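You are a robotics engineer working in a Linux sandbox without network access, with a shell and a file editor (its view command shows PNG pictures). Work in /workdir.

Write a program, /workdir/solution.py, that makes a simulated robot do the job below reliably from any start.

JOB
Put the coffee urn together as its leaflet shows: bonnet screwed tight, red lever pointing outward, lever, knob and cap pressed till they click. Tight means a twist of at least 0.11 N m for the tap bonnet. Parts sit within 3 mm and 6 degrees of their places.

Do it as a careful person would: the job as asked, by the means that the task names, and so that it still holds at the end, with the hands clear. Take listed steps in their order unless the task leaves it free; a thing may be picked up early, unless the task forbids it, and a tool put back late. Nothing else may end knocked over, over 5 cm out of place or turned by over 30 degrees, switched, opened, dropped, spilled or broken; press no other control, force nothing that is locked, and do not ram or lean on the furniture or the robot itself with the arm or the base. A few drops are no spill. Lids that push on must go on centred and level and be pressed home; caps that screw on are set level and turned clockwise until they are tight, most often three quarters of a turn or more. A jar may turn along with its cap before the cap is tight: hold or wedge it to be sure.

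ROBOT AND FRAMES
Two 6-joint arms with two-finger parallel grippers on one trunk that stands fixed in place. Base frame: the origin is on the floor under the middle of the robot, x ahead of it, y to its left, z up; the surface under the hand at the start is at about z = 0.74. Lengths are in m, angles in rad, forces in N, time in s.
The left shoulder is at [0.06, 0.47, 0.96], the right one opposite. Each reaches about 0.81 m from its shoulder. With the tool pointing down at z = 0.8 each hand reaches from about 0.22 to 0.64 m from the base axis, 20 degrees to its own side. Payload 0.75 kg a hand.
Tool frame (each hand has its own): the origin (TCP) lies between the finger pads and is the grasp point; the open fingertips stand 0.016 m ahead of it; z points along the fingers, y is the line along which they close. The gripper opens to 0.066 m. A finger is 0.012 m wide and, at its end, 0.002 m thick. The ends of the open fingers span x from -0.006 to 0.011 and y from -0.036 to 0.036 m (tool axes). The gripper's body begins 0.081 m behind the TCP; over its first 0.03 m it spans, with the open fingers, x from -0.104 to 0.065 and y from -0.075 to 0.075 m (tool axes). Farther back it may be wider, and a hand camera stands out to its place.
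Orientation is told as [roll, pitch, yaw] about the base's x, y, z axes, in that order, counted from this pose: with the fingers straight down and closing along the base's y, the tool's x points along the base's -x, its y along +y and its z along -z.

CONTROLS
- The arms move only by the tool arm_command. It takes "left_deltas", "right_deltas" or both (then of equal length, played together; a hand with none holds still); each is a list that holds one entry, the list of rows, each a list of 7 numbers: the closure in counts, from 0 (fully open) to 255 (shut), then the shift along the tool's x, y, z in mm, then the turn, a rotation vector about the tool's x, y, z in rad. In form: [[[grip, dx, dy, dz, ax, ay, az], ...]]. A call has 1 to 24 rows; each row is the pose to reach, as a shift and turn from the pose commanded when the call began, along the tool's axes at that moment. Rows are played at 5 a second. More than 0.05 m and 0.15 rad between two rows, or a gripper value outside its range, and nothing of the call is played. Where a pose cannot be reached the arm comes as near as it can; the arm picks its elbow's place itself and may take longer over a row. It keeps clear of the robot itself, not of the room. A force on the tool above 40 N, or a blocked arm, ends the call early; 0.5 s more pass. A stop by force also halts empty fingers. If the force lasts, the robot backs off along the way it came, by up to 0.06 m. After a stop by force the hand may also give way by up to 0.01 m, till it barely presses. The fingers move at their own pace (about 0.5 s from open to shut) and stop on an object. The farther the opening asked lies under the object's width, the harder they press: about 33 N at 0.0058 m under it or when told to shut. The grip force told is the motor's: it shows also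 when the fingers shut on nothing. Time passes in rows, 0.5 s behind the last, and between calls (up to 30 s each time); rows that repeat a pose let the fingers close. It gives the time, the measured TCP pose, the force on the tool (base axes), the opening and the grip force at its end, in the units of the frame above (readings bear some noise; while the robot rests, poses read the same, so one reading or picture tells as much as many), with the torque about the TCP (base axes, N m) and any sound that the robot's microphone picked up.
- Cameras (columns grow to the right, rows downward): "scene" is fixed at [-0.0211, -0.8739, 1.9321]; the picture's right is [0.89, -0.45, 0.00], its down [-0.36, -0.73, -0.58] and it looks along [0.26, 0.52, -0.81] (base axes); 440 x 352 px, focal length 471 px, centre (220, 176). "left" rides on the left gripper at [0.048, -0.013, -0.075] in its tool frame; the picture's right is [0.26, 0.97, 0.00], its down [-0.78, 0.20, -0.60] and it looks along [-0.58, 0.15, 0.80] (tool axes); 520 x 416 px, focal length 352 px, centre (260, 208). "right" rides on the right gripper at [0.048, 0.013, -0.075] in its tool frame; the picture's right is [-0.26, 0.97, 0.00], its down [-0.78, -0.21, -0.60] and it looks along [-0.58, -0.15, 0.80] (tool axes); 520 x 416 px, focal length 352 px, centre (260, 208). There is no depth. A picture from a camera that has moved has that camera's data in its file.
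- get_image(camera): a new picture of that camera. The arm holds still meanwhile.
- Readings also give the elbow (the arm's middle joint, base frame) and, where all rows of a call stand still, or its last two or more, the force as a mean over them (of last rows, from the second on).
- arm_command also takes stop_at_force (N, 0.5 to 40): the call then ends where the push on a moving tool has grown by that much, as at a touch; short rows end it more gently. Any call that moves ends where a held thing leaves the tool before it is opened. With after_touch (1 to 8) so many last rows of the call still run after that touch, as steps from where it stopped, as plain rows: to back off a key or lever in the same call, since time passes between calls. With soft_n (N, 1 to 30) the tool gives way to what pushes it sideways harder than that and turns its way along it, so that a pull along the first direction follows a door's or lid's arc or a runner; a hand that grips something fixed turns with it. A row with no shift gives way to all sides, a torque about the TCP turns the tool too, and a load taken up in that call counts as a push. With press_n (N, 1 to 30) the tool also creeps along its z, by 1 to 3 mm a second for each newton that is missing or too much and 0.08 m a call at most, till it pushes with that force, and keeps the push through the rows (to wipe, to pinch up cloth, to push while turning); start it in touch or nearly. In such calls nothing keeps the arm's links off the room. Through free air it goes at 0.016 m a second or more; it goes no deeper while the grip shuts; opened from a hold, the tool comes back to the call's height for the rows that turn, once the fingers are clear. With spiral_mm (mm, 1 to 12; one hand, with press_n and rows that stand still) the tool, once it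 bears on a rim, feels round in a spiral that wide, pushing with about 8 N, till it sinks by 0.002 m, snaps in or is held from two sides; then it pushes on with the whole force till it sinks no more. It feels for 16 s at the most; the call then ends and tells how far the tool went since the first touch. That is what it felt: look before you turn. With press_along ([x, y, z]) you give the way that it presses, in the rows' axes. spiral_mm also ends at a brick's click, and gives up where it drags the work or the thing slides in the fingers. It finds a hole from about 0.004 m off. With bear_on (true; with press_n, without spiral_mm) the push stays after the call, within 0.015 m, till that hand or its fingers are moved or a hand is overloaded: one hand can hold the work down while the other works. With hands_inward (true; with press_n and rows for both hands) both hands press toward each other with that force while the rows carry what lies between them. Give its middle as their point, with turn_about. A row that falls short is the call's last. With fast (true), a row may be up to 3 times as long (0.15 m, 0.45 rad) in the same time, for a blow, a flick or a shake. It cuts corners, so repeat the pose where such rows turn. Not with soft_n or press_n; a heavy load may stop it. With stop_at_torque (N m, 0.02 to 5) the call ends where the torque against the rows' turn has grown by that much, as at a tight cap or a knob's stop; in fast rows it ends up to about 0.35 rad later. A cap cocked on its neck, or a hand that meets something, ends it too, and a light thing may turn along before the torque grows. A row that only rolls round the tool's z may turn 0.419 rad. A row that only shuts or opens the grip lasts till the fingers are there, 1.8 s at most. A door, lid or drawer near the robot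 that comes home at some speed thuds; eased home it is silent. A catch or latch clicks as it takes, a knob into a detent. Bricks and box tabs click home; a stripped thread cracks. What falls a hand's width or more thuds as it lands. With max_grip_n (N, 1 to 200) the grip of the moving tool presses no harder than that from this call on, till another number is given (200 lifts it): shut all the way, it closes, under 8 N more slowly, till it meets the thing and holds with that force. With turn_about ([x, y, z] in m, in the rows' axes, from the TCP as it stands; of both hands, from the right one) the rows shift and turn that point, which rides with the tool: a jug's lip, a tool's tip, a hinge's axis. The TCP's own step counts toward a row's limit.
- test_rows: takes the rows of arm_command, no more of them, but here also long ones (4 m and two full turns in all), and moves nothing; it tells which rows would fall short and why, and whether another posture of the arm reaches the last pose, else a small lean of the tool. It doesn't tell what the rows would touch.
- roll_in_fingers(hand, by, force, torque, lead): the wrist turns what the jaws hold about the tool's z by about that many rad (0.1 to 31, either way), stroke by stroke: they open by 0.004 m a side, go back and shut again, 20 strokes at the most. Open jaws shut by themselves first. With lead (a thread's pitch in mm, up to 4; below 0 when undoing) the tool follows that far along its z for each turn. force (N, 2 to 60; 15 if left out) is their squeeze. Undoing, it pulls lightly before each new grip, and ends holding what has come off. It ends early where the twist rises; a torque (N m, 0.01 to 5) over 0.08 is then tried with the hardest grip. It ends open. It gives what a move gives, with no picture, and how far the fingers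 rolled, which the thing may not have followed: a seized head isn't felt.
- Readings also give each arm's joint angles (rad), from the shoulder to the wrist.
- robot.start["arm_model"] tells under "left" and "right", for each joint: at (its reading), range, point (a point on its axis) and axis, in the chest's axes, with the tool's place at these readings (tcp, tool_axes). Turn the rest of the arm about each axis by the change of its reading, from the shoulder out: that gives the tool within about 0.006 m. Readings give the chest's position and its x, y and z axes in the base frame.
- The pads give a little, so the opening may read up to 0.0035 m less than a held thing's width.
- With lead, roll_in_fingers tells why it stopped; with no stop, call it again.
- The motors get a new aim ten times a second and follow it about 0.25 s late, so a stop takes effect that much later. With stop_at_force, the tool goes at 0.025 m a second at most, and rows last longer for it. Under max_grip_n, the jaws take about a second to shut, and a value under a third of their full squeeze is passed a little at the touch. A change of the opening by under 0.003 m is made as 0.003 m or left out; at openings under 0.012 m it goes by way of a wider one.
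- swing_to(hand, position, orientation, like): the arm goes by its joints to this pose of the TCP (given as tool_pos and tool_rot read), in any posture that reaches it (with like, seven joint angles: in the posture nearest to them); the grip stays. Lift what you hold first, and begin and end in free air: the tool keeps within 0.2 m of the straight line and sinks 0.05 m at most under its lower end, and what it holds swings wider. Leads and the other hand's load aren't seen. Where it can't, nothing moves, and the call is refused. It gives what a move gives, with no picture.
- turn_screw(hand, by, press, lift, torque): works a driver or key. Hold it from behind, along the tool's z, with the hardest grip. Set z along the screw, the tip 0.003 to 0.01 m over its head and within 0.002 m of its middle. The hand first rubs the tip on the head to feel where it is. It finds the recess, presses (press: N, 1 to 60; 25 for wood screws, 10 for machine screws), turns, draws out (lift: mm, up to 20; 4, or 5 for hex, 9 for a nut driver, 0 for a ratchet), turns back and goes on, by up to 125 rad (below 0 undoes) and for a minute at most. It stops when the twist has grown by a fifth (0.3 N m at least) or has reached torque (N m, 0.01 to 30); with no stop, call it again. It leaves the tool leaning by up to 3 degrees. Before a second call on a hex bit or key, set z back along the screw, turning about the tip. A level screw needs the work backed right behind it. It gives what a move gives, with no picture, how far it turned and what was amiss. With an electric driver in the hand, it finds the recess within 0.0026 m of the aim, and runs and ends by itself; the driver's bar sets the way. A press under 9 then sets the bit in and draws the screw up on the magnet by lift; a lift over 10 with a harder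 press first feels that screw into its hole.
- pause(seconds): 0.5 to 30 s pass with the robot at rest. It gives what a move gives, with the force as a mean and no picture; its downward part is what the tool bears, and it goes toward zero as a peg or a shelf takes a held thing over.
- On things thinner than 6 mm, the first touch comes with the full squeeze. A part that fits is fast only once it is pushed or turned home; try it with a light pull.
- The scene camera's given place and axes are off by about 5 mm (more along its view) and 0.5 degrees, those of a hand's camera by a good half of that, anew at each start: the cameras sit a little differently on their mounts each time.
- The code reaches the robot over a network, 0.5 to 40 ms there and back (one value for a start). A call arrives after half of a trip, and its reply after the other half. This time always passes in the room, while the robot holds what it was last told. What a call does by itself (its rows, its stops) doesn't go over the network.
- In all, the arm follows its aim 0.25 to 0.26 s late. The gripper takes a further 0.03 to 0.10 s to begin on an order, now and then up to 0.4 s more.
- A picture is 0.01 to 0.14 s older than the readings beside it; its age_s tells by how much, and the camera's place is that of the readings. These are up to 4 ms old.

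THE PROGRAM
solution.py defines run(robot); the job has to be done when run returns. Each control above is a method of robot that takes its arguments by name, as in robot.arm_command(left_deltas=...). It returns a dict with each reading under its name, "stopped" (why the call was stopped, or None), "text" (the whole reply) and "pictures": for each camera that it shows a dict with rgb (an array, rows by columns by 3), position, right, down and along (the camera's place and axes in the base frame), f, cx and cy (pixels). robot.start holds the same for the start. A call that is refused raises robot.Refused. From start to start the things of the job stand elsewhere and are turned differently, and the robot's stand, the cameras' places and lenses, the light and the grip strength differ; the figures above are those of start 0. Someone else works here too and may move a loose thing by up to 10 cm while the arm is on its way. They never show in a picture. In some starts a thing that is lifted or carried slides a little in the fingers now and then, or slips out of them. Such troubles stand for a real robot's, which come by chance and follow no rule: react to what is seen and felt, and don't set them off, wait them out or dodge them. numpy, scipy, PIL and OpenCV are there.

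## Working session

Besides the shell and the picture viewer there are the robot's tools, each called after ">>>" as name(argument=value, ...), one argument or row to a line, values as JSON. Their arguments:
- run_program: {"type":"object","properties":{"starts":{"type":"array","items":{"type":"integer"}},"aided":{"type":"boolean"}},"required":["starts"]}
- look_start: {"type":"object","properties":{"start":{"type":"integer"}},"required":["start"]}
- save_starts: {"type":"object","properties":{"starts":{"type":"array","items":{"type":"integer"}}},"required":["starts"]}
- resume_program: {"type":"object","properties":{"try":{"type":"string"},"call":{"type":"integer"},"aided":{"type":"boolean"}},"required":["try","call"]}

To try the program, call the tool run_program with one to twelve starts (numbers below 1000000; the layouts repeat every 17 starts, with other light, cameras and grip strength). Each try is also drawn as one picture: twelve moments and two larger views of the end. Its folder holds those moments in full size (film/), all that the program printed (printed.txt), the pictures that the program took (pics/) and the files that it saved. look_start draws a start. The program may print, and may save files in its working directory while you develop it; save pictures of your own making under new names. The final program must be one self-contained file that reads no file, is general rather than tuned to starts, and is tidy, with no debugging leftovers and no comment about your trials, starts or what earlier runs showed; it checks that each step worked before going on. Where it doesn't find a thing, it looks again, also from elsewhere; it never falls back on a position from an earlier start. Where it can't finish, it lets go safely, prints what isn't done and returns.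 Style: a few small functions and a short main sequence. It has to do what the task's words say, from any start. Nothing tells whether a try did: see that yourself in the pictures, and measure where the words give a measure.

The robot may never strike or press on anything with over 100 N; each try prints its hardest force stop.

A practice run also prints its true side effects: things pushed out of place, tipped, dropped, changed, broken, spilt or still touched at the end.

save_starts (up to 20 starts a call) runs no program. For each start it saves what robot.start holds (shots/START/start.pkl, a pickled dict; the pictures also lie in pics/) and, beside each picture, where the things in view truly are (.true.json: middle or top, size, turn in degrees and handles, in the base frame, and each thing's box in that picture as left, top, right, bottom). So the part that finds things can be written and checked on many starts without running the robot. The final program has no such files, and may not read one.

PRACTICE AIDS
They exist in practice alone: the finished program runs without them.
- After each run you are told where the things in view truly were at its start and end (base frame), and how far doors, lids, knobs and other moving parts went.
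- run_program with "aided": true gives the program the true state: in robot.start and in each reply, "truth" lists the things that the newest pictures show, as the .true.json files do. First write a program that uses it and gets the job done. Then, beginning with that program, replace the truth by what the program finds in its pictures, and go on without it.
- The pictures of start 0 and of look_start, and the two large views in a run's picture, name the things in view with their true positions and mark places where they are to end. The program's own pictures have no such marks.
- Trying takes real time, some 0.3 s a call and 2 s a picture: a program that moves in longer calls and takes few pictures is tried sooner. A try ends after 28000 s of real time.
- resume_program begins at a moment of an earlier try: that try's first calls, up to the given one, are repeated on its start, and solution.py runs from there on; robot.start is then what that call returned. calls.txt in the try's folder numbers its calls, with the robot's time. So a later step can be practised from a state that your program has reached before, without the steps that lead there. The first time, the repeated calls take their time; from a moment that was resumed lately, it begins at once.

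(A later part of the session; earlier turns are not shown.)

View /workdir/view/a.png

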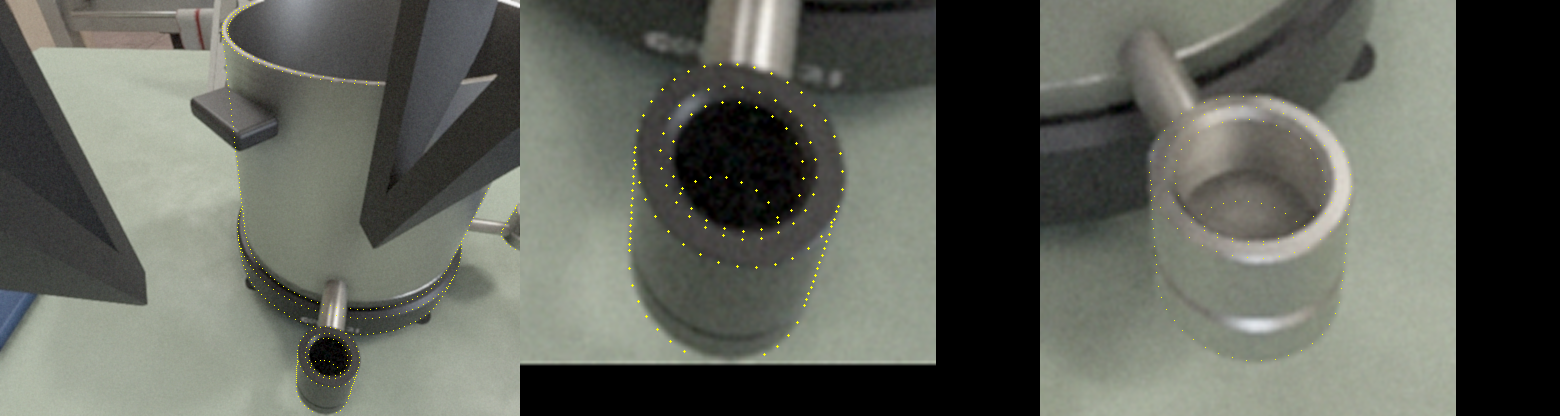

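```bash
cd /workdir; ls; ls src dev; wc -l src/*.py dev/*.py
```

```text
__pycache__
dev
pics
runs
shots
solution.py
src
start0
view
dev:
ba.py
ba0.pkl
ba1.pkl
ba2.py
base.py
crop.py
data.py
dev
e1.py
e2.py
e3.py
e4.py
e5.py
em.py
fing.py
fing2.py
geo.py
hooks.py
kin.py
lay.py
lens.py
lst.py
m1.py
m2.py
mk.sh
off.py
ortho.py
ov.py
rl.py
shapes0.py
sheet.py
sv.py
t10.py
t11.py
t12.py
t2.py
t3.py
t4.py
t5.py
t6.py
t7.py
t8.py
t9.py
t_cal.py
upr.py
view

src:
a_kin.py
b_view.py
c_model.py
d_arm.py
e_plan.py
g_skills.py
   160 src/a_kin.py
   176 src/b_view.py
   213 src/c_model.py
   107 src/d_arm.py
   219 src/e_plan.py
   149 src/g_skills.py
   105 dev/ba.py
    19 dev/ba2.py
    38 dev/base.py
     7 dev/crop.py
    10 dev/data.py
    39 dev/e1.py
    48 dev/e2.py
    27 dev/e3.py
    49 dev/e4.py
    30 dev/e5.py
    30 dev/em.py
    24 dev/fing.py
    37 dev/fing2.py
    91 dev/geo.py
    45 dev/hooks.py
    29 dev/kin.py
    13 dev/lay.py
    14 dev/lens.py
    12 dev/lst.py
    67 dev/m1.py
    14 dev/m2.py
    52 dev/off.py
    24 dev/ortho.py
    21 dev/ov.py
    27 dev/rl.py
    19 dev/shapes0.py
    12 dev/sheet.py
    29 dev/sv.py
    16 dev/t10.py
    14 dev/t11.py
    11 dev/t12.py
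    12 dev/t2.py
    27 dev/t3.py
    13 dev/t4.py
    22 dev/t5.py
    19 dev/t6.py
    28 dev/t7.py
     8 dev/t8.py
    15 dev/t9.py
    16 dev/t_cal.py
    13 dev/upr.py
  2170 total
```

```bash
cd /workdir; cat src/a_kin.py src/b_view.py
```

```text
"""Assembles the coffee urn with two arms, guided by the hand cameras."""
import itertools
from dataclasses import dataclass

import cv2
import numpy as np
from scipy.optimize import least_squares
from scipy.spatial.transform import Rotation

MM = 0.001
TABLE = 0.74
UP = np.array([0.0, 0.0, 1.0])
FINGERS_DOWN = np.diag([-1.0, 1.0, -1.0])
JOINT_LOW = np.array([-3.0, -1.75, 0.36, -2.9, -1.75, -2.95])
JOINT_HIGH = np.array([3.0, 1.18, 3.0, 2.9, 2.13, 2.95])
JOINT_STIFFNESS = np.array([50, 265, 227, 12, 37, 10])


class Trouble(Exception):
    """A step did not work out."""


# ---------------------------------------------------------------- geometry

def rot(vector):
    return cv2.Rodrigues(np.asarray(vector, float))[0]


def rotvec(R):
    return Rotation.from_matrix(R).as_rotvec()


def rot_y(a):
    return rot([0, a, 0])


def rot_z(a):
    return rot([0, 0, a])


def wrap(a):
    return (a + np.pi) % (2 * np.pi) - np.pi


def norm(v):
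    return np.linalg.norm(v, axis=-1)


def unit(v):
    return v / (norm(v)[..., None] + 1e-12)


def bearing(v):
    return np.arctan2(v[1], v[0])


class Pose:
    """A rigid frame. `a @ b` chains frames and `a + v` shifts one."""

    def __init__(self, p=(0, 0, 0), R=np.eye(3)):
        self.p, self.R = np.array(p, float), R

    def __matmul__(self, other):
        return Pose(self.out(other.p), self.R @ other.R)

    def __add__(self, shift):
        return Pose(self.p + shift, self.R)

    def inv(self):
        return Pose(-self.p @ self.R, self.R.T)

    def out(self, points):
        return points @ self.R.T + self.p

    def into(self, points):
        return (points - self.p) @ self.R

    def nudged(self, twist):
        return Pose(self.p + twist[:3], rot(twist[3:]) @ self.R)

    def twist_to(self, other):
        return np.r_[other.p - self.p, rotvec(other.R @ self.R.T)]

    def turned(self, angle, centre):
        return Pose(centre, rot_z(angle)) @ (self + -centre)

    @property
    def axis(self):
        return self.R[:, 2]

    @property
    def yaw(self):
        return bearing(self.R[:, 0])

    @property
    def lean(self):
        return np.arccos(np.clip(self.R[2, 2], -1, 1))


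def hand_pose(p, heading, tilt):
    """Fingers down at p, their tips leaning by tilt toward the heading."""
    return Pose(p, rot_z(heading) @ rot_y(-tilt) @ FINGERS_DOWN)


# -------------------------------------------------------------- kinematics

def shoulder(side):
    return np.array([0.06, 0.47 * side, 0.96])


def links(side, q):
    """The tool's pose, and each joint's axis and place. side: 1 left, -1 right."""
    waist = rot_z(-side * q[0])
    upper = waist @ rot_y(q[1])
    fore = upper @ rot_y(q[2])
    rolled = fore @ rot_z(-side * q[3])
    tool = rolled @ rot_y(q[4]) @ rot_z(-side * q[5])
    top = shoulder(side)
    elbow = top + upper @ [0.05955, 0, 0.3]
    wrist = elbow + 0.3 * fore[:, 2]
    axes = [-side * UP, waist[:, 1], waist[:, 1], -side * fore[:, 2], rolled[:, 1], -side * tool[:, 2]]
    places = [top, top, elbow, wrist, wrist, wrist]
    return Pose(wrist + 0.1997 * tool[:, 2], tool), np.array(axes), np.array(places)


def forward(side, q):
    return links(side, q)[0]


def jacobian(side, q):
    tool, axes, places = links(side, q)
    return np.c_[np.cross(axes, tool.p - places), axes].T


def inverse(side, pose, like=np.zeros(6)):
    """Joint angles for a pose, with the elbow up and the forearm rolled much like `like`. Out of reach, the arm is stretched."""
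    wrist = pose.p - 0.1997 * pose.axis - shoulder(side)
    upper, fore, crook = np.hypot(0.05955, 0.3), 0.3, np.arctan2(0.05955, 0.3)
    bend = np.arccos(np.clip((wrist @ wrist - upper**2 - fore**2) / (2 * upper * fore), -1, 1))
    lift = np.arctan2(norm(wrist[:2]), wrist[2]) - np.arctan2(fore * np.sin(bend), upper + fore * np.cos(bend))
    M = (rot_z(bearing(wrist)) @ rot_y(lift + bend)).T @ pose.R
    roll, pitch, spin = -side * bearing(M[:, 2]), np.arccos(np.clip(M[2, 2], -1, 1)), -side * np.arctan2(M[2, 1], -M[2, 0])
    if abs(wrap(roll - like[3])) > np.pi / 2:
        roll, pitch, spin = wrap(roll + np.pi), -pitch, wrap(spin + np.pi)
    return np.array([-side * bearing(wrist), lift - crook, bend + crook, roll, pitch, spin])


def joint_room(q):
    """How far (rad) the joints stay from the ends of their range and from a straight wrist."""
    return min((q - JOINT_LOW).min(), (JOINT_HIGH - q).min(), abs(q[4]) - 0.25)


def sag_and_friction(side, q):
    """How far each joint rests off its aim under gravity, and the half width of its friction band."""
    tool, axes, places = links(side, q)
    masses = [(0.8, places[1:3].mean(0), 2), (0.9, places[2:4].mean(0), 3), (0.9, tool.out(np.array([-0.012, 0, -0.115])), 6)]
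    load = sum((np.cross(centre - places, -9.81 * mass * UP) * axes).sum(1) * (np.arange(6) < joints) for mass, centre, joints in masses)
    sag = load * [0, 2.4, 1.9, 5, 5, 5]
    friction = [1.3, 3.5, 6.5, 4.3, 3.5, 3.5] + np.abs(load) * [0, 1.4, 0, 0, 0, 0]
    return sag / 1000, friction / 1000


# ---------------------------------------------------------------- pictures

def nominal_mount(side):
    along, right = np.array([-0.5767, 0.1528 * side, 0.8025]), np.array([0.2561 * side, 0.9666, 0])
    return Pose([0.0481, -0.0129 * side, -0.075], Rotation.from_matrix(np.c_[right, np.cross(along, right), along]).as_matrix())


def finger_outline(sign, width):
    """A finger's silhouette in the tool frame: root, three corners of the tip, root."""
    corners = np.array([(24.6, 24.3, -55), (7.5, 1.8, 16), (7.5, 0, 16), (-2.1, 0, 16), (-22.1, 4.2, -55)])
    return (corners * MM + [0, width / 2, 0]) * [1, sign, 1]


def sample(image, pixels):
    """Interpolated values of an image, with its channels along the last axis."""
    flat = pixels.reshape(-1, 2).astype(np.float32)
    padded = np.pad(flat, ((0, 1024 - len(flat) % 1024), (0, 0))).reshape(-1, 1024, 2)
    values = cv2.remap(image, padded, None, cv2.INTER_LINEAR)
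    return values.reshape(padded.size // 2, -1)[:len(flat)].reshape(pixels.shape[:-1] + (values.size * 2 // padded.size,))


class View:
    """A hand camera's picture with the readings that go with it."""

    def __init__(self, arm, picture):
        self.arm, self.q, self.width = arm, arm.q, arm.width
        self.rgb, self.f = picture["rgb"], picture["f"]
        self.centre = np.array([picture["cx"], picture["cy"]]) - 0.5
        smooth = cv2.GaussianBlur(np.sqrt(self.rgb.astype(np.float32) + 4), (0, 0), 0.8) * 8
        self.slopes = cv2.Sobel(smooth, -1, 1, 0, ksize=1), cv2.Sobel(smooth, -1, 0, 1, ksize=1)
        self.place()
        self.mask_fingers()

    def place(self):
        self.tool = self.arm.pose_at(self.q)
        self.camera = self.tool @ self.arm.mount

    def mask_fingers(self):
        hidden = np.zeros(self.rgb.shape[:2], np.uint8)
        for sign in (-1, 1):
            outline = finger_outline(sign, self.width)
            rear = np.array([(38, 0, -50), (38, 60, -50), (-30, 2, -72), (-30, 60, -72)]) * MM
            solid = np.r_[outline, (rear + [0, self.width / 2, 0]) * [1, sign, 1]]
            pixels = self.pixels(self.tool.out(solid)).round().astype(np.int32)
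            for corners in (pixels[:5], pixels[[0, 4, 5, 6, 7, 8]]):
                cv2.fillConvexPoly(hidden, cv2.convexHull(corners), 1)
        self.clear = 1 - cv2.dilate(hidden, np.ones((7, 7)))
        self.clear[:3] = self.clear[-3:] = self.clear[:, :3] = self.clear[:, -3:] = 0

    def tints(self):
        """Brightness, blueness and redness of each pixel, all relative to the table's."""
        logs = np.log(cv2.GaussianBlur(self.rgb.astype(np.float32) + 6, (0, 0), 0.7) / self.arm.table_colour)
        return (logs @ [[0, 0, 1], [1, -1, -1], [0, 1, 0]]).astype(np.float32)

    def pixels(self, points):
        local = self.camera.into(points)
        return self.centre + self.f * local[..., :2] / np.maximum(local[..., 2:], 1e-3)

    def on_level(self, pixels, z):
        """Where the rays through these pixels meet the height z."""
        rays = np.c_[(pixels - self.centre) / self.f, np.ones(len(pixels))] @ self.camera.R.T
        return self.camera.p + rays * (z - self.camera.p[2]) / np.minimum(rays[:, 2:], -1e-3)

    def shows(self, pixels):
        return sample(self.clear, pixels)[..., 0] > 0

    def normals(self, points, tangents):
        pixels = self.pixels(points)
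        along = unit(self.pixels(points + 1e-4 * tangents) - pixels)
        return pixels, along[..., ::-1] * [-1, 1]

    def edge_strength(self, pixels, normals):
        """How much more the picture changes across an edge than along it."""
        gx, gy = (sample(slope, pixels) for slope in self.slopes)
        nx, ny = normals[..., :1].astype(np.float32), normals[..., 1:].astype(np.float32)
        return np.maximum(norm(gx * nx + gy * ny) - norm(gx * ny - gy * nx), 0) / np.sqrt(3)

    def nearest_edges(self, pixels, normals, reach):
        """Distance along each normal to the likeliest edge, and a weight for it."""
        steps = np.arange(-reach - 0.5, reach + 0.51, 0.5)
        strength = self.edge_strength(pixels[:, None] + normals[:, None] * steps[:, None], normals[:, None])
        before, here, after = strength[:, :-2], strength[:, 1:-1], strength[:, 2:]
        score = ((here >= before) & (here > after)) * here / (here + 4) * np.exp(-1.4 * (steps[1:-1] / reach) ** 2)
        best = np.arange(len(pixels)), score.argmax(1)
        a, b, c = before[best], here[best], after[best]
        distance = steps[1:-1][best[1]] + 0.25 * np.clip((a - c) / np.minimum(a - 2 * b + c, -1e-6), -1, 1)
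        return distance, (score[best] > 0) * (b / (b + 4)) ** 2 / (1 + (distance / (0.3 * reach)) ** 2)


# ------------------------------------------------------------- calibration

def calibrate_mount(arm, views):
    """Places the camera on the hand so that the open fingers appear where they do."""
    brightest = cv2.GaussianBlur(np.max([view.rgb for view in views], 0)[..., 1], (0, 0), 0.7)
    dark = (brightest < 0.65 * np.median(brightest[:80])).astype(np.uint8)
    outside, inside = (cv2.distanceTransform(part, cv2.DIST_L2, 5) for part in (1 - dark, dark))
    distance = cv2.GaussianBlur(outside - inside + (dark - 0.5).astype(np.float32), (0, 0), 1)
    points = []
    for sign in (-1, 1):
        root, outer, inner, far, far_root = finger_outline(sign, arm.width)
        points += [np.linspace(outer, 0.55 * outer + 0.45 * root, 14), np.linspace(inner, far, 8)[1:-1],
                   np.linspace(far, 0.5 * (far + far_root), 14)]
    points, view = np.vstack(points), views[0]

    def misfit(shift):
        arm.mount = nominal_mount(arm.side) + shift * MM
        view.place()
        return np.r_[sample(distance, view.pixels(view.tool.out(points)))[:, 0], shift / 3]

    starts = [np.array(shift, float) for shift in itertools.product((-4, 4), repeat=3)]
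    fits = [least_squares(misfit, start, loss="cauchy", diff_step=0.03) for start in starts]
    misfit(min(fits, key=lambda result: result.cost).x)


def calibrate_colour(arm, views):
    """Learns how the bare table looks to this camera."""
    grid = np.mgrid[10:510:8, 10:400:8].reshape(2, -1).T.astype(float)
    colours = []
    for view in views:
        x, y, _ = view.on_level(grid, TABLE).T
        colours.append(sample(view.rgb, grid[view.shows(grid) & (x > 0.2) & (x < 0.7) & (np.abs(y) < 0.5)]))
    colours = np.vstack(colours) + 6.0
    arm.table_colour = np.median(colours[colours[:, 2] < 0.98 * colours[:, 1]], 0)


def tray_border(view):
    """Pixels where the blue tray meets the green table."""
    _, blue, red = view.tints().transpose(2, 0, 1)
    tray = cv2.morphologyEx((blue > 0.2).astype(np.uint8), cv2.MORPH_OPEN, np.ones((3, 3)))
    table = cv2.erode((np.hypot(blue, red) < 0.07).astype(np.uint8), np.ones((5, 5)))
    near = cv2.dilate(table, np.ones((11, 11))) & cv2.dilate(cv2.erode(tray, np.ones((9, 9))), np.ones((15, 15)))
    rims = cv2.findContours(tray, cv2.RETR_EXTERNAL, cv2.CHAIN_APPROX_NONE)[0]
    pixels = np.vstack([np.zeros((0, 2), int)] + [rim[::3, 0] for rim in rims if len(rim) > 150])
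    pixels = pixels[near[pixels[:, 1], pixels[:, 0]] > 0].astype(float)
    ground = view.on_level(pixels, TABLE)
    return pixels[view.shows(pixels) & (ground[:, 1] * view.arm.side > 0) & (norm(ground - view.camera.p) < 0.6)]


def outside_tray(tray, points):
    """Signed distance of points from a tray's outline, seen from above."""
    beyond = np.abs(tray.into(points)[..., :2]) - [0.1505, 0.1205]
    return norm(np.maximum(beyond, 0)) + np.minimum(beyond.max(-1), 0) - 0.012


def calibrate_arm(arm, views):
    """Finds the joints' zero errors that make all views agree on the tray. Returns the tray's pose."""
    borders = [tray_border(view) for view in views]
    if sum(len(border) > 30 for border in borders) < 3:
        raise Trouble("a tray is not in view")
    mount = arm.mount
    spread = np.r_[0.02, 0.007, 0.007, [0.04] * 3, [0.0007] * 3, [0.005] * 3, 0.008, 0.003]

    def misfit(x):
        arm.zero, twist, shift = np.split(x[3:] * spread, [6, 12])
        arm.mount, arm.shift = mount.nudged(twist), np.r_[shift, 0]
        tray, errors = Pose([x[0], x[1], TABLE], rot_z(x[2])), []
        for view, border in zip(views, borders):
            view.place()
            errors.append(np.min([outside_tray(tray, view.on_level(border, TABLE + z)) for z in (0.002, 0.012)], 0))
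        return np.concatenate(errors) + 0.0004, tray

    def cost(x, scale):
        errors = misfit(x)[0] / scale
        tool_error = np.mean([view.tool.p - forward(arm.side, view.q).p for view in views], 0)[:2] - [-0.0015, 0]
        return np.r_[0.25 * np.sign(errors) * np.sqrt(np.log1p(errors**2)), x[3:], tool_error / 0.003]

    ground = np.vstack([view.on_level(border, TABLE) for view, border in zip(views, borders)])
    x = np.r_[np.percentile(ground[:, :2], (3, 97), axis=0).mean(0), np.zeros(15)]
    for scale in (0.02, 0.008, 0.003, 0.001):
        x = least_squares(cost, x, args=[scale], x_scale=np.r_[0.01, 0.01, 0.03, np.ones(14)], max_nfev=15).x
    errors, tray = misfit(x)
    if np.mean(np.abs(errors) < 0.002) < 0.6:
        raise Trouble("the views disagree about a tray")
    return tray
```

```bash
cd /workdir; cat src/c_model.py src/d_arm.py
```

```text
# ------------------------------------------------------------------ shapes

class Lathe:
    """A solid of revolution, given by (radius, height) corners in mm, standing at (x, y)."""

    def __init__(self, corners, at=(0, 0)):
        self.corners = np.array(corners, float).reshape(-1, 2) * MM
        self.origin = Pose(np.r_[at, 0] * MM)
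        self.radius, self.top = self.corners.max(0)

    def outline(self, eye, step):
        """Points and tangents of the creases and of the silhouette seen from the eye."""
        pieces, facing = [], bearing(eye)
        for r, z in self.corners[self.corners[:, 0] > 0]:
            a = facing + np.linspace(0, 2 * np.pi, int(np.clip(2 * np.pi * r / step, 10, 120)), endpoint=False)
            pieces.append(np.c_[r * np.cos(a), r * np.sin(a), z + 0 * a, -np.sin(a), np.cos(a), 0 * a])
        for (r0, z0), (r1, z1) in zip(self.corners, self.corners[1:]):
            if z1 - z0 > 0.002:
                cosine = (r0 + (r1 - r0) * (eye[2] - z0) / (z1 - z0)) / (norm(eye[:2]) + 1e-9)
                for a in facing + np.arccos(cosine) * np.array([-1, 1]) if abs(cosine) < 1 else ():
                    ends = [[(r + 3e-5) * np.cos(a), (r + 3e-5) * np.sin(a), z] for r, z in ((r0, z0), (r1, z1))]
                    pieces.append(segment(*np.array(ends), step))
        return np.vstack(pieces)

    def hides(self, points, eye):
        rays = unit(eye - points)
        (r0, z0), (dr, dz) = self.corners[:-1].T, np.diff(self.corners, axis=0).T
        (x, y, z), (dx, dy, dh) = points.T[:, :, None], rays.T[:, :, None] + 1e-9
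        flat = dz == 0
        t = (z0 - z) / dh
        r = np.hypot(x + t * dx, y + t * dy)
        hit = flat & (t > 4e-4) & ((r - r0) * (r - r0 - dr) <= 0)
        dz = np.where(flat, 1, dz)
        g, h = r0 + dr / dz * (z - z0), dr / dz * dh
        a, b, c = dx**2 + dy**2 - h**2 + 1e-12, x * dx + y * dy - g * h, x**2 + y**2 - g**2
        discriminant = b * b - a * c
        for sign in (-1, 1):
            t = (sign * np.sqrt(np.abs(discriminant)) - b) / a
            hit |= ~flat & (discriminant > 1e-12) & (t > 4e-4) & (np.abs((z + t * dh - z0) / dz - 0.5) <= 0.5)
        return hit.any(1)

    def distance(self, points):
        r, z = norm(points[:, :2])[:, None], points[:, 2:]
        low, high = np.minimum(self.corners[:-1], self.corners[1:]), np.maximum(self.corners[:-1], self.corners[1:])
        inner = np.where(low[:, 0] > 0, low[:, 0], -1)
        gaps = np.maximum(np.maximum(r - high[:, 0], inner - r), np.maximum(z - high[:, 1], -z))
        return gaps.min(1)


class Box:
    """A block between two corners in mm, turned by an angle about the vertical."""

    def __init__(self, low, high, angle=0):
        low, high = np.array(low) * MM, np.array(high) * MM
        self.half, self.origin = (high - low) / 2, Pose(R=rot_z(angle)) @ Pose((low + high) / 2)
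        self.radius, self.top = norm(self.half[:2]), high[2]

    def outline(self, eye, step):
        corners = np.array(list(itertools.product((-1, 1), repeat=3)))
        return np.vstack([segment(a * self.half, b * self.half, step)
                          for a, b in itertools.combinations(corners, 2) if (a != b).sum() == 1])

    def hides(self, points, eye):
        rays = unit(eye - points) + 1e-9
        enter, leave = ((sign * np.sign(rays) * (self.half - 1e-4) - points) / rays for sign in (-1, 1))
        return leave.min(1) > np.maximum(enter.max(1), 0)

    def distance(self, points):
        return (np.abs(points) - self.half).max(1)


def segment(a, b, step):
    count = int(np.clip(norm(b - a) / step, 1, 40))
    return np.c_[a + (b - a) * (np.arange(count)[:, None] + 0.5) / count, np.tile(unit(b - a), (count, 1))]


def peg(x, y, radius, top):
    return Lathe([0, 0, radius, 0, radius, top, 0, top], (x, y))


TAP, GAUGE, POT = (133, 0), (0, 124), (0, 0)
SHAPES = {
    "urn": [Lathe([0, 5, 85.7, 5, 85.7, 26, 80, 27, 80, 174.5, 77.2, 174.5, 77.2, 30, 0, 30])],
    "tap": [Lathe([0, 19.5, 5, 19.5, 5, 33, 13.8, 34, 13.8, 71, 10.4, 71, 8.9, 69.5, 8.9, 45, 0, 45], TAP)],
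    "gauge": [Lathe([0, 34.5, 13.8, 34.5, 13.8, 58.3, 11.8, 58.3, 10.4, 57, 10.4, 38, 0, 38], GAUGE)],
    "plunger": [Lathe([0, 0, 7, 0, 8.5, 1.5, 8.5, 27, 11.7, 27, 11.7, 29.3, 3.4, 29.3, 3.4, 65, 0, 65])],
    "spring": [Lathe([4.4, 0, 6.2, 0, 6.2, 16.3, 4.4, 16.3, 4.4, 0])],
    "bonnet": [Lathe([0, 0, 18.3, 0, 18.3, 33.6, 5.9, 33.6, 4.2, 31.8, 4.2, 20, 0, 20])],
    "lever": [Lathe([0, 0, 9, 0, 9, 19, 8, 20, 0, 20]), Box((8, -6.5, 11), (42, 6.5, 18))],
    "seal": [Lathe([6.3, 0, 8.6, 0, 10, 1.5, 10, 26.5, 7.6, 26.5, 6.3, 25.2, 6.3, 0])],
    "tube": [Lathe([0, 0, 6, 0, 6, 121.6, 0, 121.6])],
    "cap": [Lathe([0, 0, 10, 0, 10, 15.5, 8.5, 17, 0, 17])],
    "pump": [Lathe([0, 0, 22, 0, 24.8, 3.6, 6, 16.6, 6, 66, 11, 66, 11, 68.5, 6, 68.5, 6, 144, 4.5, 145.7, 0, 145.7])],
    "basket": [Lathe([0, 0, 55, 0, 55, 47.4, 52.3, 47.4, 52.3, 3.6, 9.8, 3.6, 9.8, 45.5, 6.5, 45.5, 6.5, 1, 0, 1])],
    "spreader": [Lathe([0, 0, 57, 0, 57, 3, 11.7, 3, 11.7, 19, 6.6, 19, 6.6, 1, 0, 1])],
    "lid": [Lathe([0, 0, 75, 0, 75, 9, 83.4, 9, 83.4, 10.5, 20, 23.4, 20, 38.4, 14.1, 38.4, 14.1, 20.5, 0, 20.5])],
    "knob": [Lathe([0, 0, 13, 0, 13, 11, 18, 12.5, 18, 25, 13, 29.4, 0, 29.4])],
    "right tray": [peg(35, -85, 9.6, 29), peg(-29.5, 80.5, 12, 18)],
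}
TRAY_RIM = [Box((-163, -133, 0), (163, 133, 4))] + [Box((x - 3, -133, 0), (x + 3, 133, 12.5)) for x in (-160, 160)] \
    + [Box((-163, y - 3, 0), (163, y + 3, 12.5)) for y in (-130, 130)]
FITTINGS = {
    "urn": [Box((78, -18, 140), (108, 18, 166), angle) for angle in np.radians([-35, 145])]
           + [Box((78, -7, 36), (125, 7, 58), angle) for angle in (0, np.pi / 2)],
    "right tray": TRAY_RIM + [peg(-30.5, 15.5, 4, 14), peg(-92, 78.5, 4, 14), Box((-127, 69, 0), (-120, 88, 15))],
    "left tray": TRAY_RIM + [Box((-126, y - 4, 0), (-55, y + 4, 12)) for y in (-80.5, 0)],
}
GLASS = ("tube", "knob")


class Body:
    """A thing of known shape, with its pose and the uncertainty of that pose. It may carry further pieces."""

    def __init__(self, name, pose, pieces=None):
        self.name, self.pose = name, pose
        self.pieces = pieces or {piece: Pose() for piece in (name, "tap", "gauge")[:3 if name == "urn" else 1]}
        self.covariance = spread(3 * MM, 2 * MM, 0.02, 0.03)

    def solids(self, *catalogues):
        for name, place in self.pieces.items():
            for catalogue in catalogues:
                for solid in catalogue.get(name, ()):
                    yield name, solid, self.pose @ place @ solid.origin

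    def only(self, names):
        return Body(self.name, self.pose, {name: place for name, place in self.pieces.items() if name in names})

    def edges(self, view, others=(), gap=2.5):
        """Visible points of the outline with their tangents, about `gap` pixels apart."""
        eye, outlines = view.camera.p, []
        screens = [entry for body in (self, *others) if norm(body.pose.p - self.pose.p) < 0.3 for entry in body.solids(SHAPES)]
        for name, solid, frame in self.solids(SHAPES):
            outline = solid.outline(frame.into(eye), gap * norm(frame.p - eye) / view.f)
            outline = np.c_[frame.out(outline[:, :3]), outline[:, 3:] @ frame.R.T]
            for other, screen, place in screens:
                if other == name or other not in GLASS:
                    outline = outline[~screen.hides(place.into(outline[:, :3]), place.into(eye))]
            outlines.append(outline)
        return np.hsplit(np.vstack(outlines), 2)


def spread(sideways, height, lean, turn):
    return np.diag(np.square([sideways, sideways, height, lean, lean, turn]))


# ----------------------------------------------------------------- fitting

CAMERA_DOUBT = spread(0.15 * MM, 0.15 * MM, 0, 0)


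def outline_match(view, pixels, normals):
    """How well outlines, given along the leading axes, show in the picture: from 0 to 1."""
    shown, strength = view.shows(pixels), view.edge_strength(pixels, normals)
    return (shown * strength / (strength + 4)).sum(-1) / (shown.sum(-1) + 6)


def image_motion(view, points, normals):
    """Pixels that points move along their normals for each metre of shift."""
    local = view.camera.into(points)
    return (np.c_[normals, -(normals * local[:, :2]).sum(1) / local[:, 2]] * view.f / local[:, 2:]) @ view.camera.R.T


def shown_edges(body, view, others):
    points, tangents = body.edges(view, others)
    pixels, normals = view.normals(points, tangents)
    shown = view.shows(pixels)
    return points[shown], pixels[shown], normals[shown]


def best_shift(body, views, others):
    """The shift, within the body's uncertainty, at which its outline shows best."""
    outlines = [(view, *shown_edges(body, view, others)) for view in views]
    outlines = [entry for entry in outlines if len(entry[1]) >= 12]
    if not outlines:
        return None
    variances, axes = np.linalg.eigh(body.covariance[:3, :3])
    pixel = min(np.median(norm(points - view.camera.p)) / view.f for view, points, _, _ in outlines)
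    step = max(1.5 * pixel, 0.3 * variances.prod() ** (1 / 6))
    grid = np.array(list(itertools.product(*(step * np.arange(-n, n + 1) for n in 3 * np.sqrt(variances) // step))))
    unlikely = (grid**2 / variances).sum(1)
    shifts, score = grid[unlikely < 10] @ axes.T, -0.005 * unlikely[unlikely < 10]
    for view, points, _, normals in outlines:
        some = slice(None, None, 1 + len(points) // 140)
        score += outline_match(view, view.pixels(points[some] + shifts[:, None]), normals[some]) / len(outlines)
    return shifts[score.argmax()]


def refit(body, views, others=()):
    """Updates the body's pose from pictures. Returns how well its outline shows in them, or 0 when it is out of view."""
    others = [other for other in others if other is not body]
    prior, certainty = body.pose, np.linalg.inv(body.covariance)
    shift = best_shift(body, views, others)
    if shift is None:
        return 0.0
    body.pose = prior + shift
    for reach in (7, 5, 4, 3, 2, 2):
        information, pull = certainty.copy(), certainty @ body.pose.twist_to(prior)
        for view in views:
            points, pixels, normals = shown_edges(body, view, others)
            distance, weight = view.nearest_edges(pixels, normals, reach)
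            weight *= 60 / (weight.sum() + 60)
            motion = image_motion(view, points, normals)
            rows = np.c_[motion, np.cross(points - body.pose.p, motion)]
            evidence = rows.T @ (rows * weight[:, None])
            doubt = np.linalg.inv(np.eye(6) + evidence @ CAMERA_DOUBT)
            information += doubt @ evidence
            pull += doubt @ rows.T @ (weight * distance)
        body.pose = body.pose.nudged(np.linalg.solve(information, pull))
    body.covariance = np.linalg.inv((information + information.T) / 2)
    outlines = [(view, *shown_edges(body, view, others)[1:]) for view in views]
    return np.average([outline_match(*entry) for entry in outlines], weights=[len(entry[1]) + 1 for entry in outlines])


# --------------------------------------------------------------------- arm

class Arm:
    """One arm with its gripper and camera. Poses are those of the real tool, in the base frame."""

    def __init__(self, robot, name):
        self.robot, self.name, self.side = robot, name, 1 if name == "left" else -1
        self.zero, self.shift, self.mount = np.zeros(6), np.zeros(3), nominal_mount(self.side)
        self.table_colour = None
        self.grip, self.trim = 0, np.zeros(6)
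        self.held = self.in_hand = None
        self.take(robot.start)
        self.aim = self.q

    def take(self, reply):
        turn = Rotation.from_euler("xyz", reply[f"{self.name}_tool_rot"]).as_matrix()
        read = Pose(reply[f"{self.name}_tool_pos"], turn @ FINGERS_DOWN)
        self.q = inverse(self.side, read, np.delete(reply[f"{self.name}_joint angles"], 2))
        self.width, self.reply = reply[f"{self.name}_gripper_width"], reply
        if self.held:
            self.held.pose = self.pose @ self.in_hand

    @property
    def pose(self):
        return self.pose_at(self.q)

    def pose_at(self, q):
        return forward(self.side, q + self.zero) + self.shift

    def joints(self, pose, like=np.zeros(6)):
        return inverse(self.side, pose + -self.shift, like) - self.zero

    def look(self):
        return View(self, self.robot.get_image(camera=self.name)["pictures"][self.name])

    def order(self, q, travel=0.0, wrench=np.zeros(6)):
        """The aim that brings the soft joints to q after this travel, while the tool exerts the wrench."""
        sag, friction = sag_and_friction(self.side, q)
        bending = jacobian(self.side, q).T @ wrench / JOINT_STIFFNESS
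        return q - sag + friction * np.clip(travel / 0.001, -1, 1) + bending + self.trim

    def play(self, aims, **options):
        """Sends the joint aims as rows, with more rows put in where they lie far apart."""
        poses = [forward(self.side, self.aim)]
        for aim in aims:
            poses += line(poses[-1], forward(self.side, aim), 0.04, 0.13)
        for first in range(0, len(poses) - 1, 24):
            rows = [Pose().twist_to(poses[first].inv() @ pose) / [MM, MM, MM, 1, 1, 1] for pose in poses[first + 1:first + 25]]
            self.take(self.robot.arm_command(**{f"{self.name}_deltas": [[[self.grip, *row.tolist()] for row in rows]]}, **options))
            if self.reply["stopped"]:
                self.aim = self.order(self.q)
                return
        self.aim = aims[-1]

    def glide(self, *goals, step=0.02, wrench=np.zeros(6), **options):
        """Moves the tool in straight lines and leaves the joints at ease."""
        poses, q, aims = [self.pose], self.q, []
        for goal in goals:
            poses += line(poses[-1], goal, step, 0.1)
        for pose in poses[1:]:
            before, q = q, self.joints(pose, q)
            aims.append(self.order(q, q - before, wrench))
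        self.play(aims + aims[-1:] * 2 + [self.order(q, 0.0, wrench)], **options)
        return self.q - q

    def settle(self, goal, tolerance=0.0008):
        """Moves through free air until the readings agree with the goal."""
        for _ in range(4):
            self.trim = np.clip(self.trim - 0.25 * self.glide(goal), -0.005, 0.005)
            error = self.pose.twist_to(goal)
            if norm(error[:3] * [1, 1, 0.6]) < tolerance and norm(error[3:]) < 0.012:
                break

    def swing(self, q):
        """Goes to q with all joints moving evenly."""
        self.trim *= 0.5
        aim = self.order(q, q - self.q)
        pose = forward(self.side, aim)
        angles = Rotation.from_matrix(pose.R @ FINGERS_DOWN).as_euler("xyz")
        try:
            self.take(self.robot.swing_to(hand=self.name, position=pose.p.tolist(), orientation=angles.tolist(),
                                          like=np.insert(aim, 2, 0).tolist()))
            self.aim = aim
        except self.robot.Refused:
            self.play(np.linspace(self.aim, aim, 2 + int(np.abs(aim - self.aim).max() / 0.08))[1:])
        if np.abs(self.q - q).max() > 0.1:
            raise Trouble(f"the {self.name} arm did not get where it should")

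    def open(self, width=0.066):
        self.grip = int(np.clip(255 * (1 - width / 0.066), 0, 255))
        self.play([self.order(self.q)])

    def close(self, force):
        self.grip, aim = 255, self.order(self.q)
        for _ in range(6):
            self.play([aim] * 4, max_grip_n=force)
            if self.reply[f"{self.name}_grasp_force"] > 0.6 * min(force, 20):
                break


def line(start, end, step, turn):
    """Evenly spaced poses after start, up to end."""
    twist = start.twist_to(end)
    count = 1 + int(max(norm(twist[:3]) / step, norm(twist[3:]) / turn))
    return [start.nudged(twist * k / count) for k in range(1, count + 1)]
```

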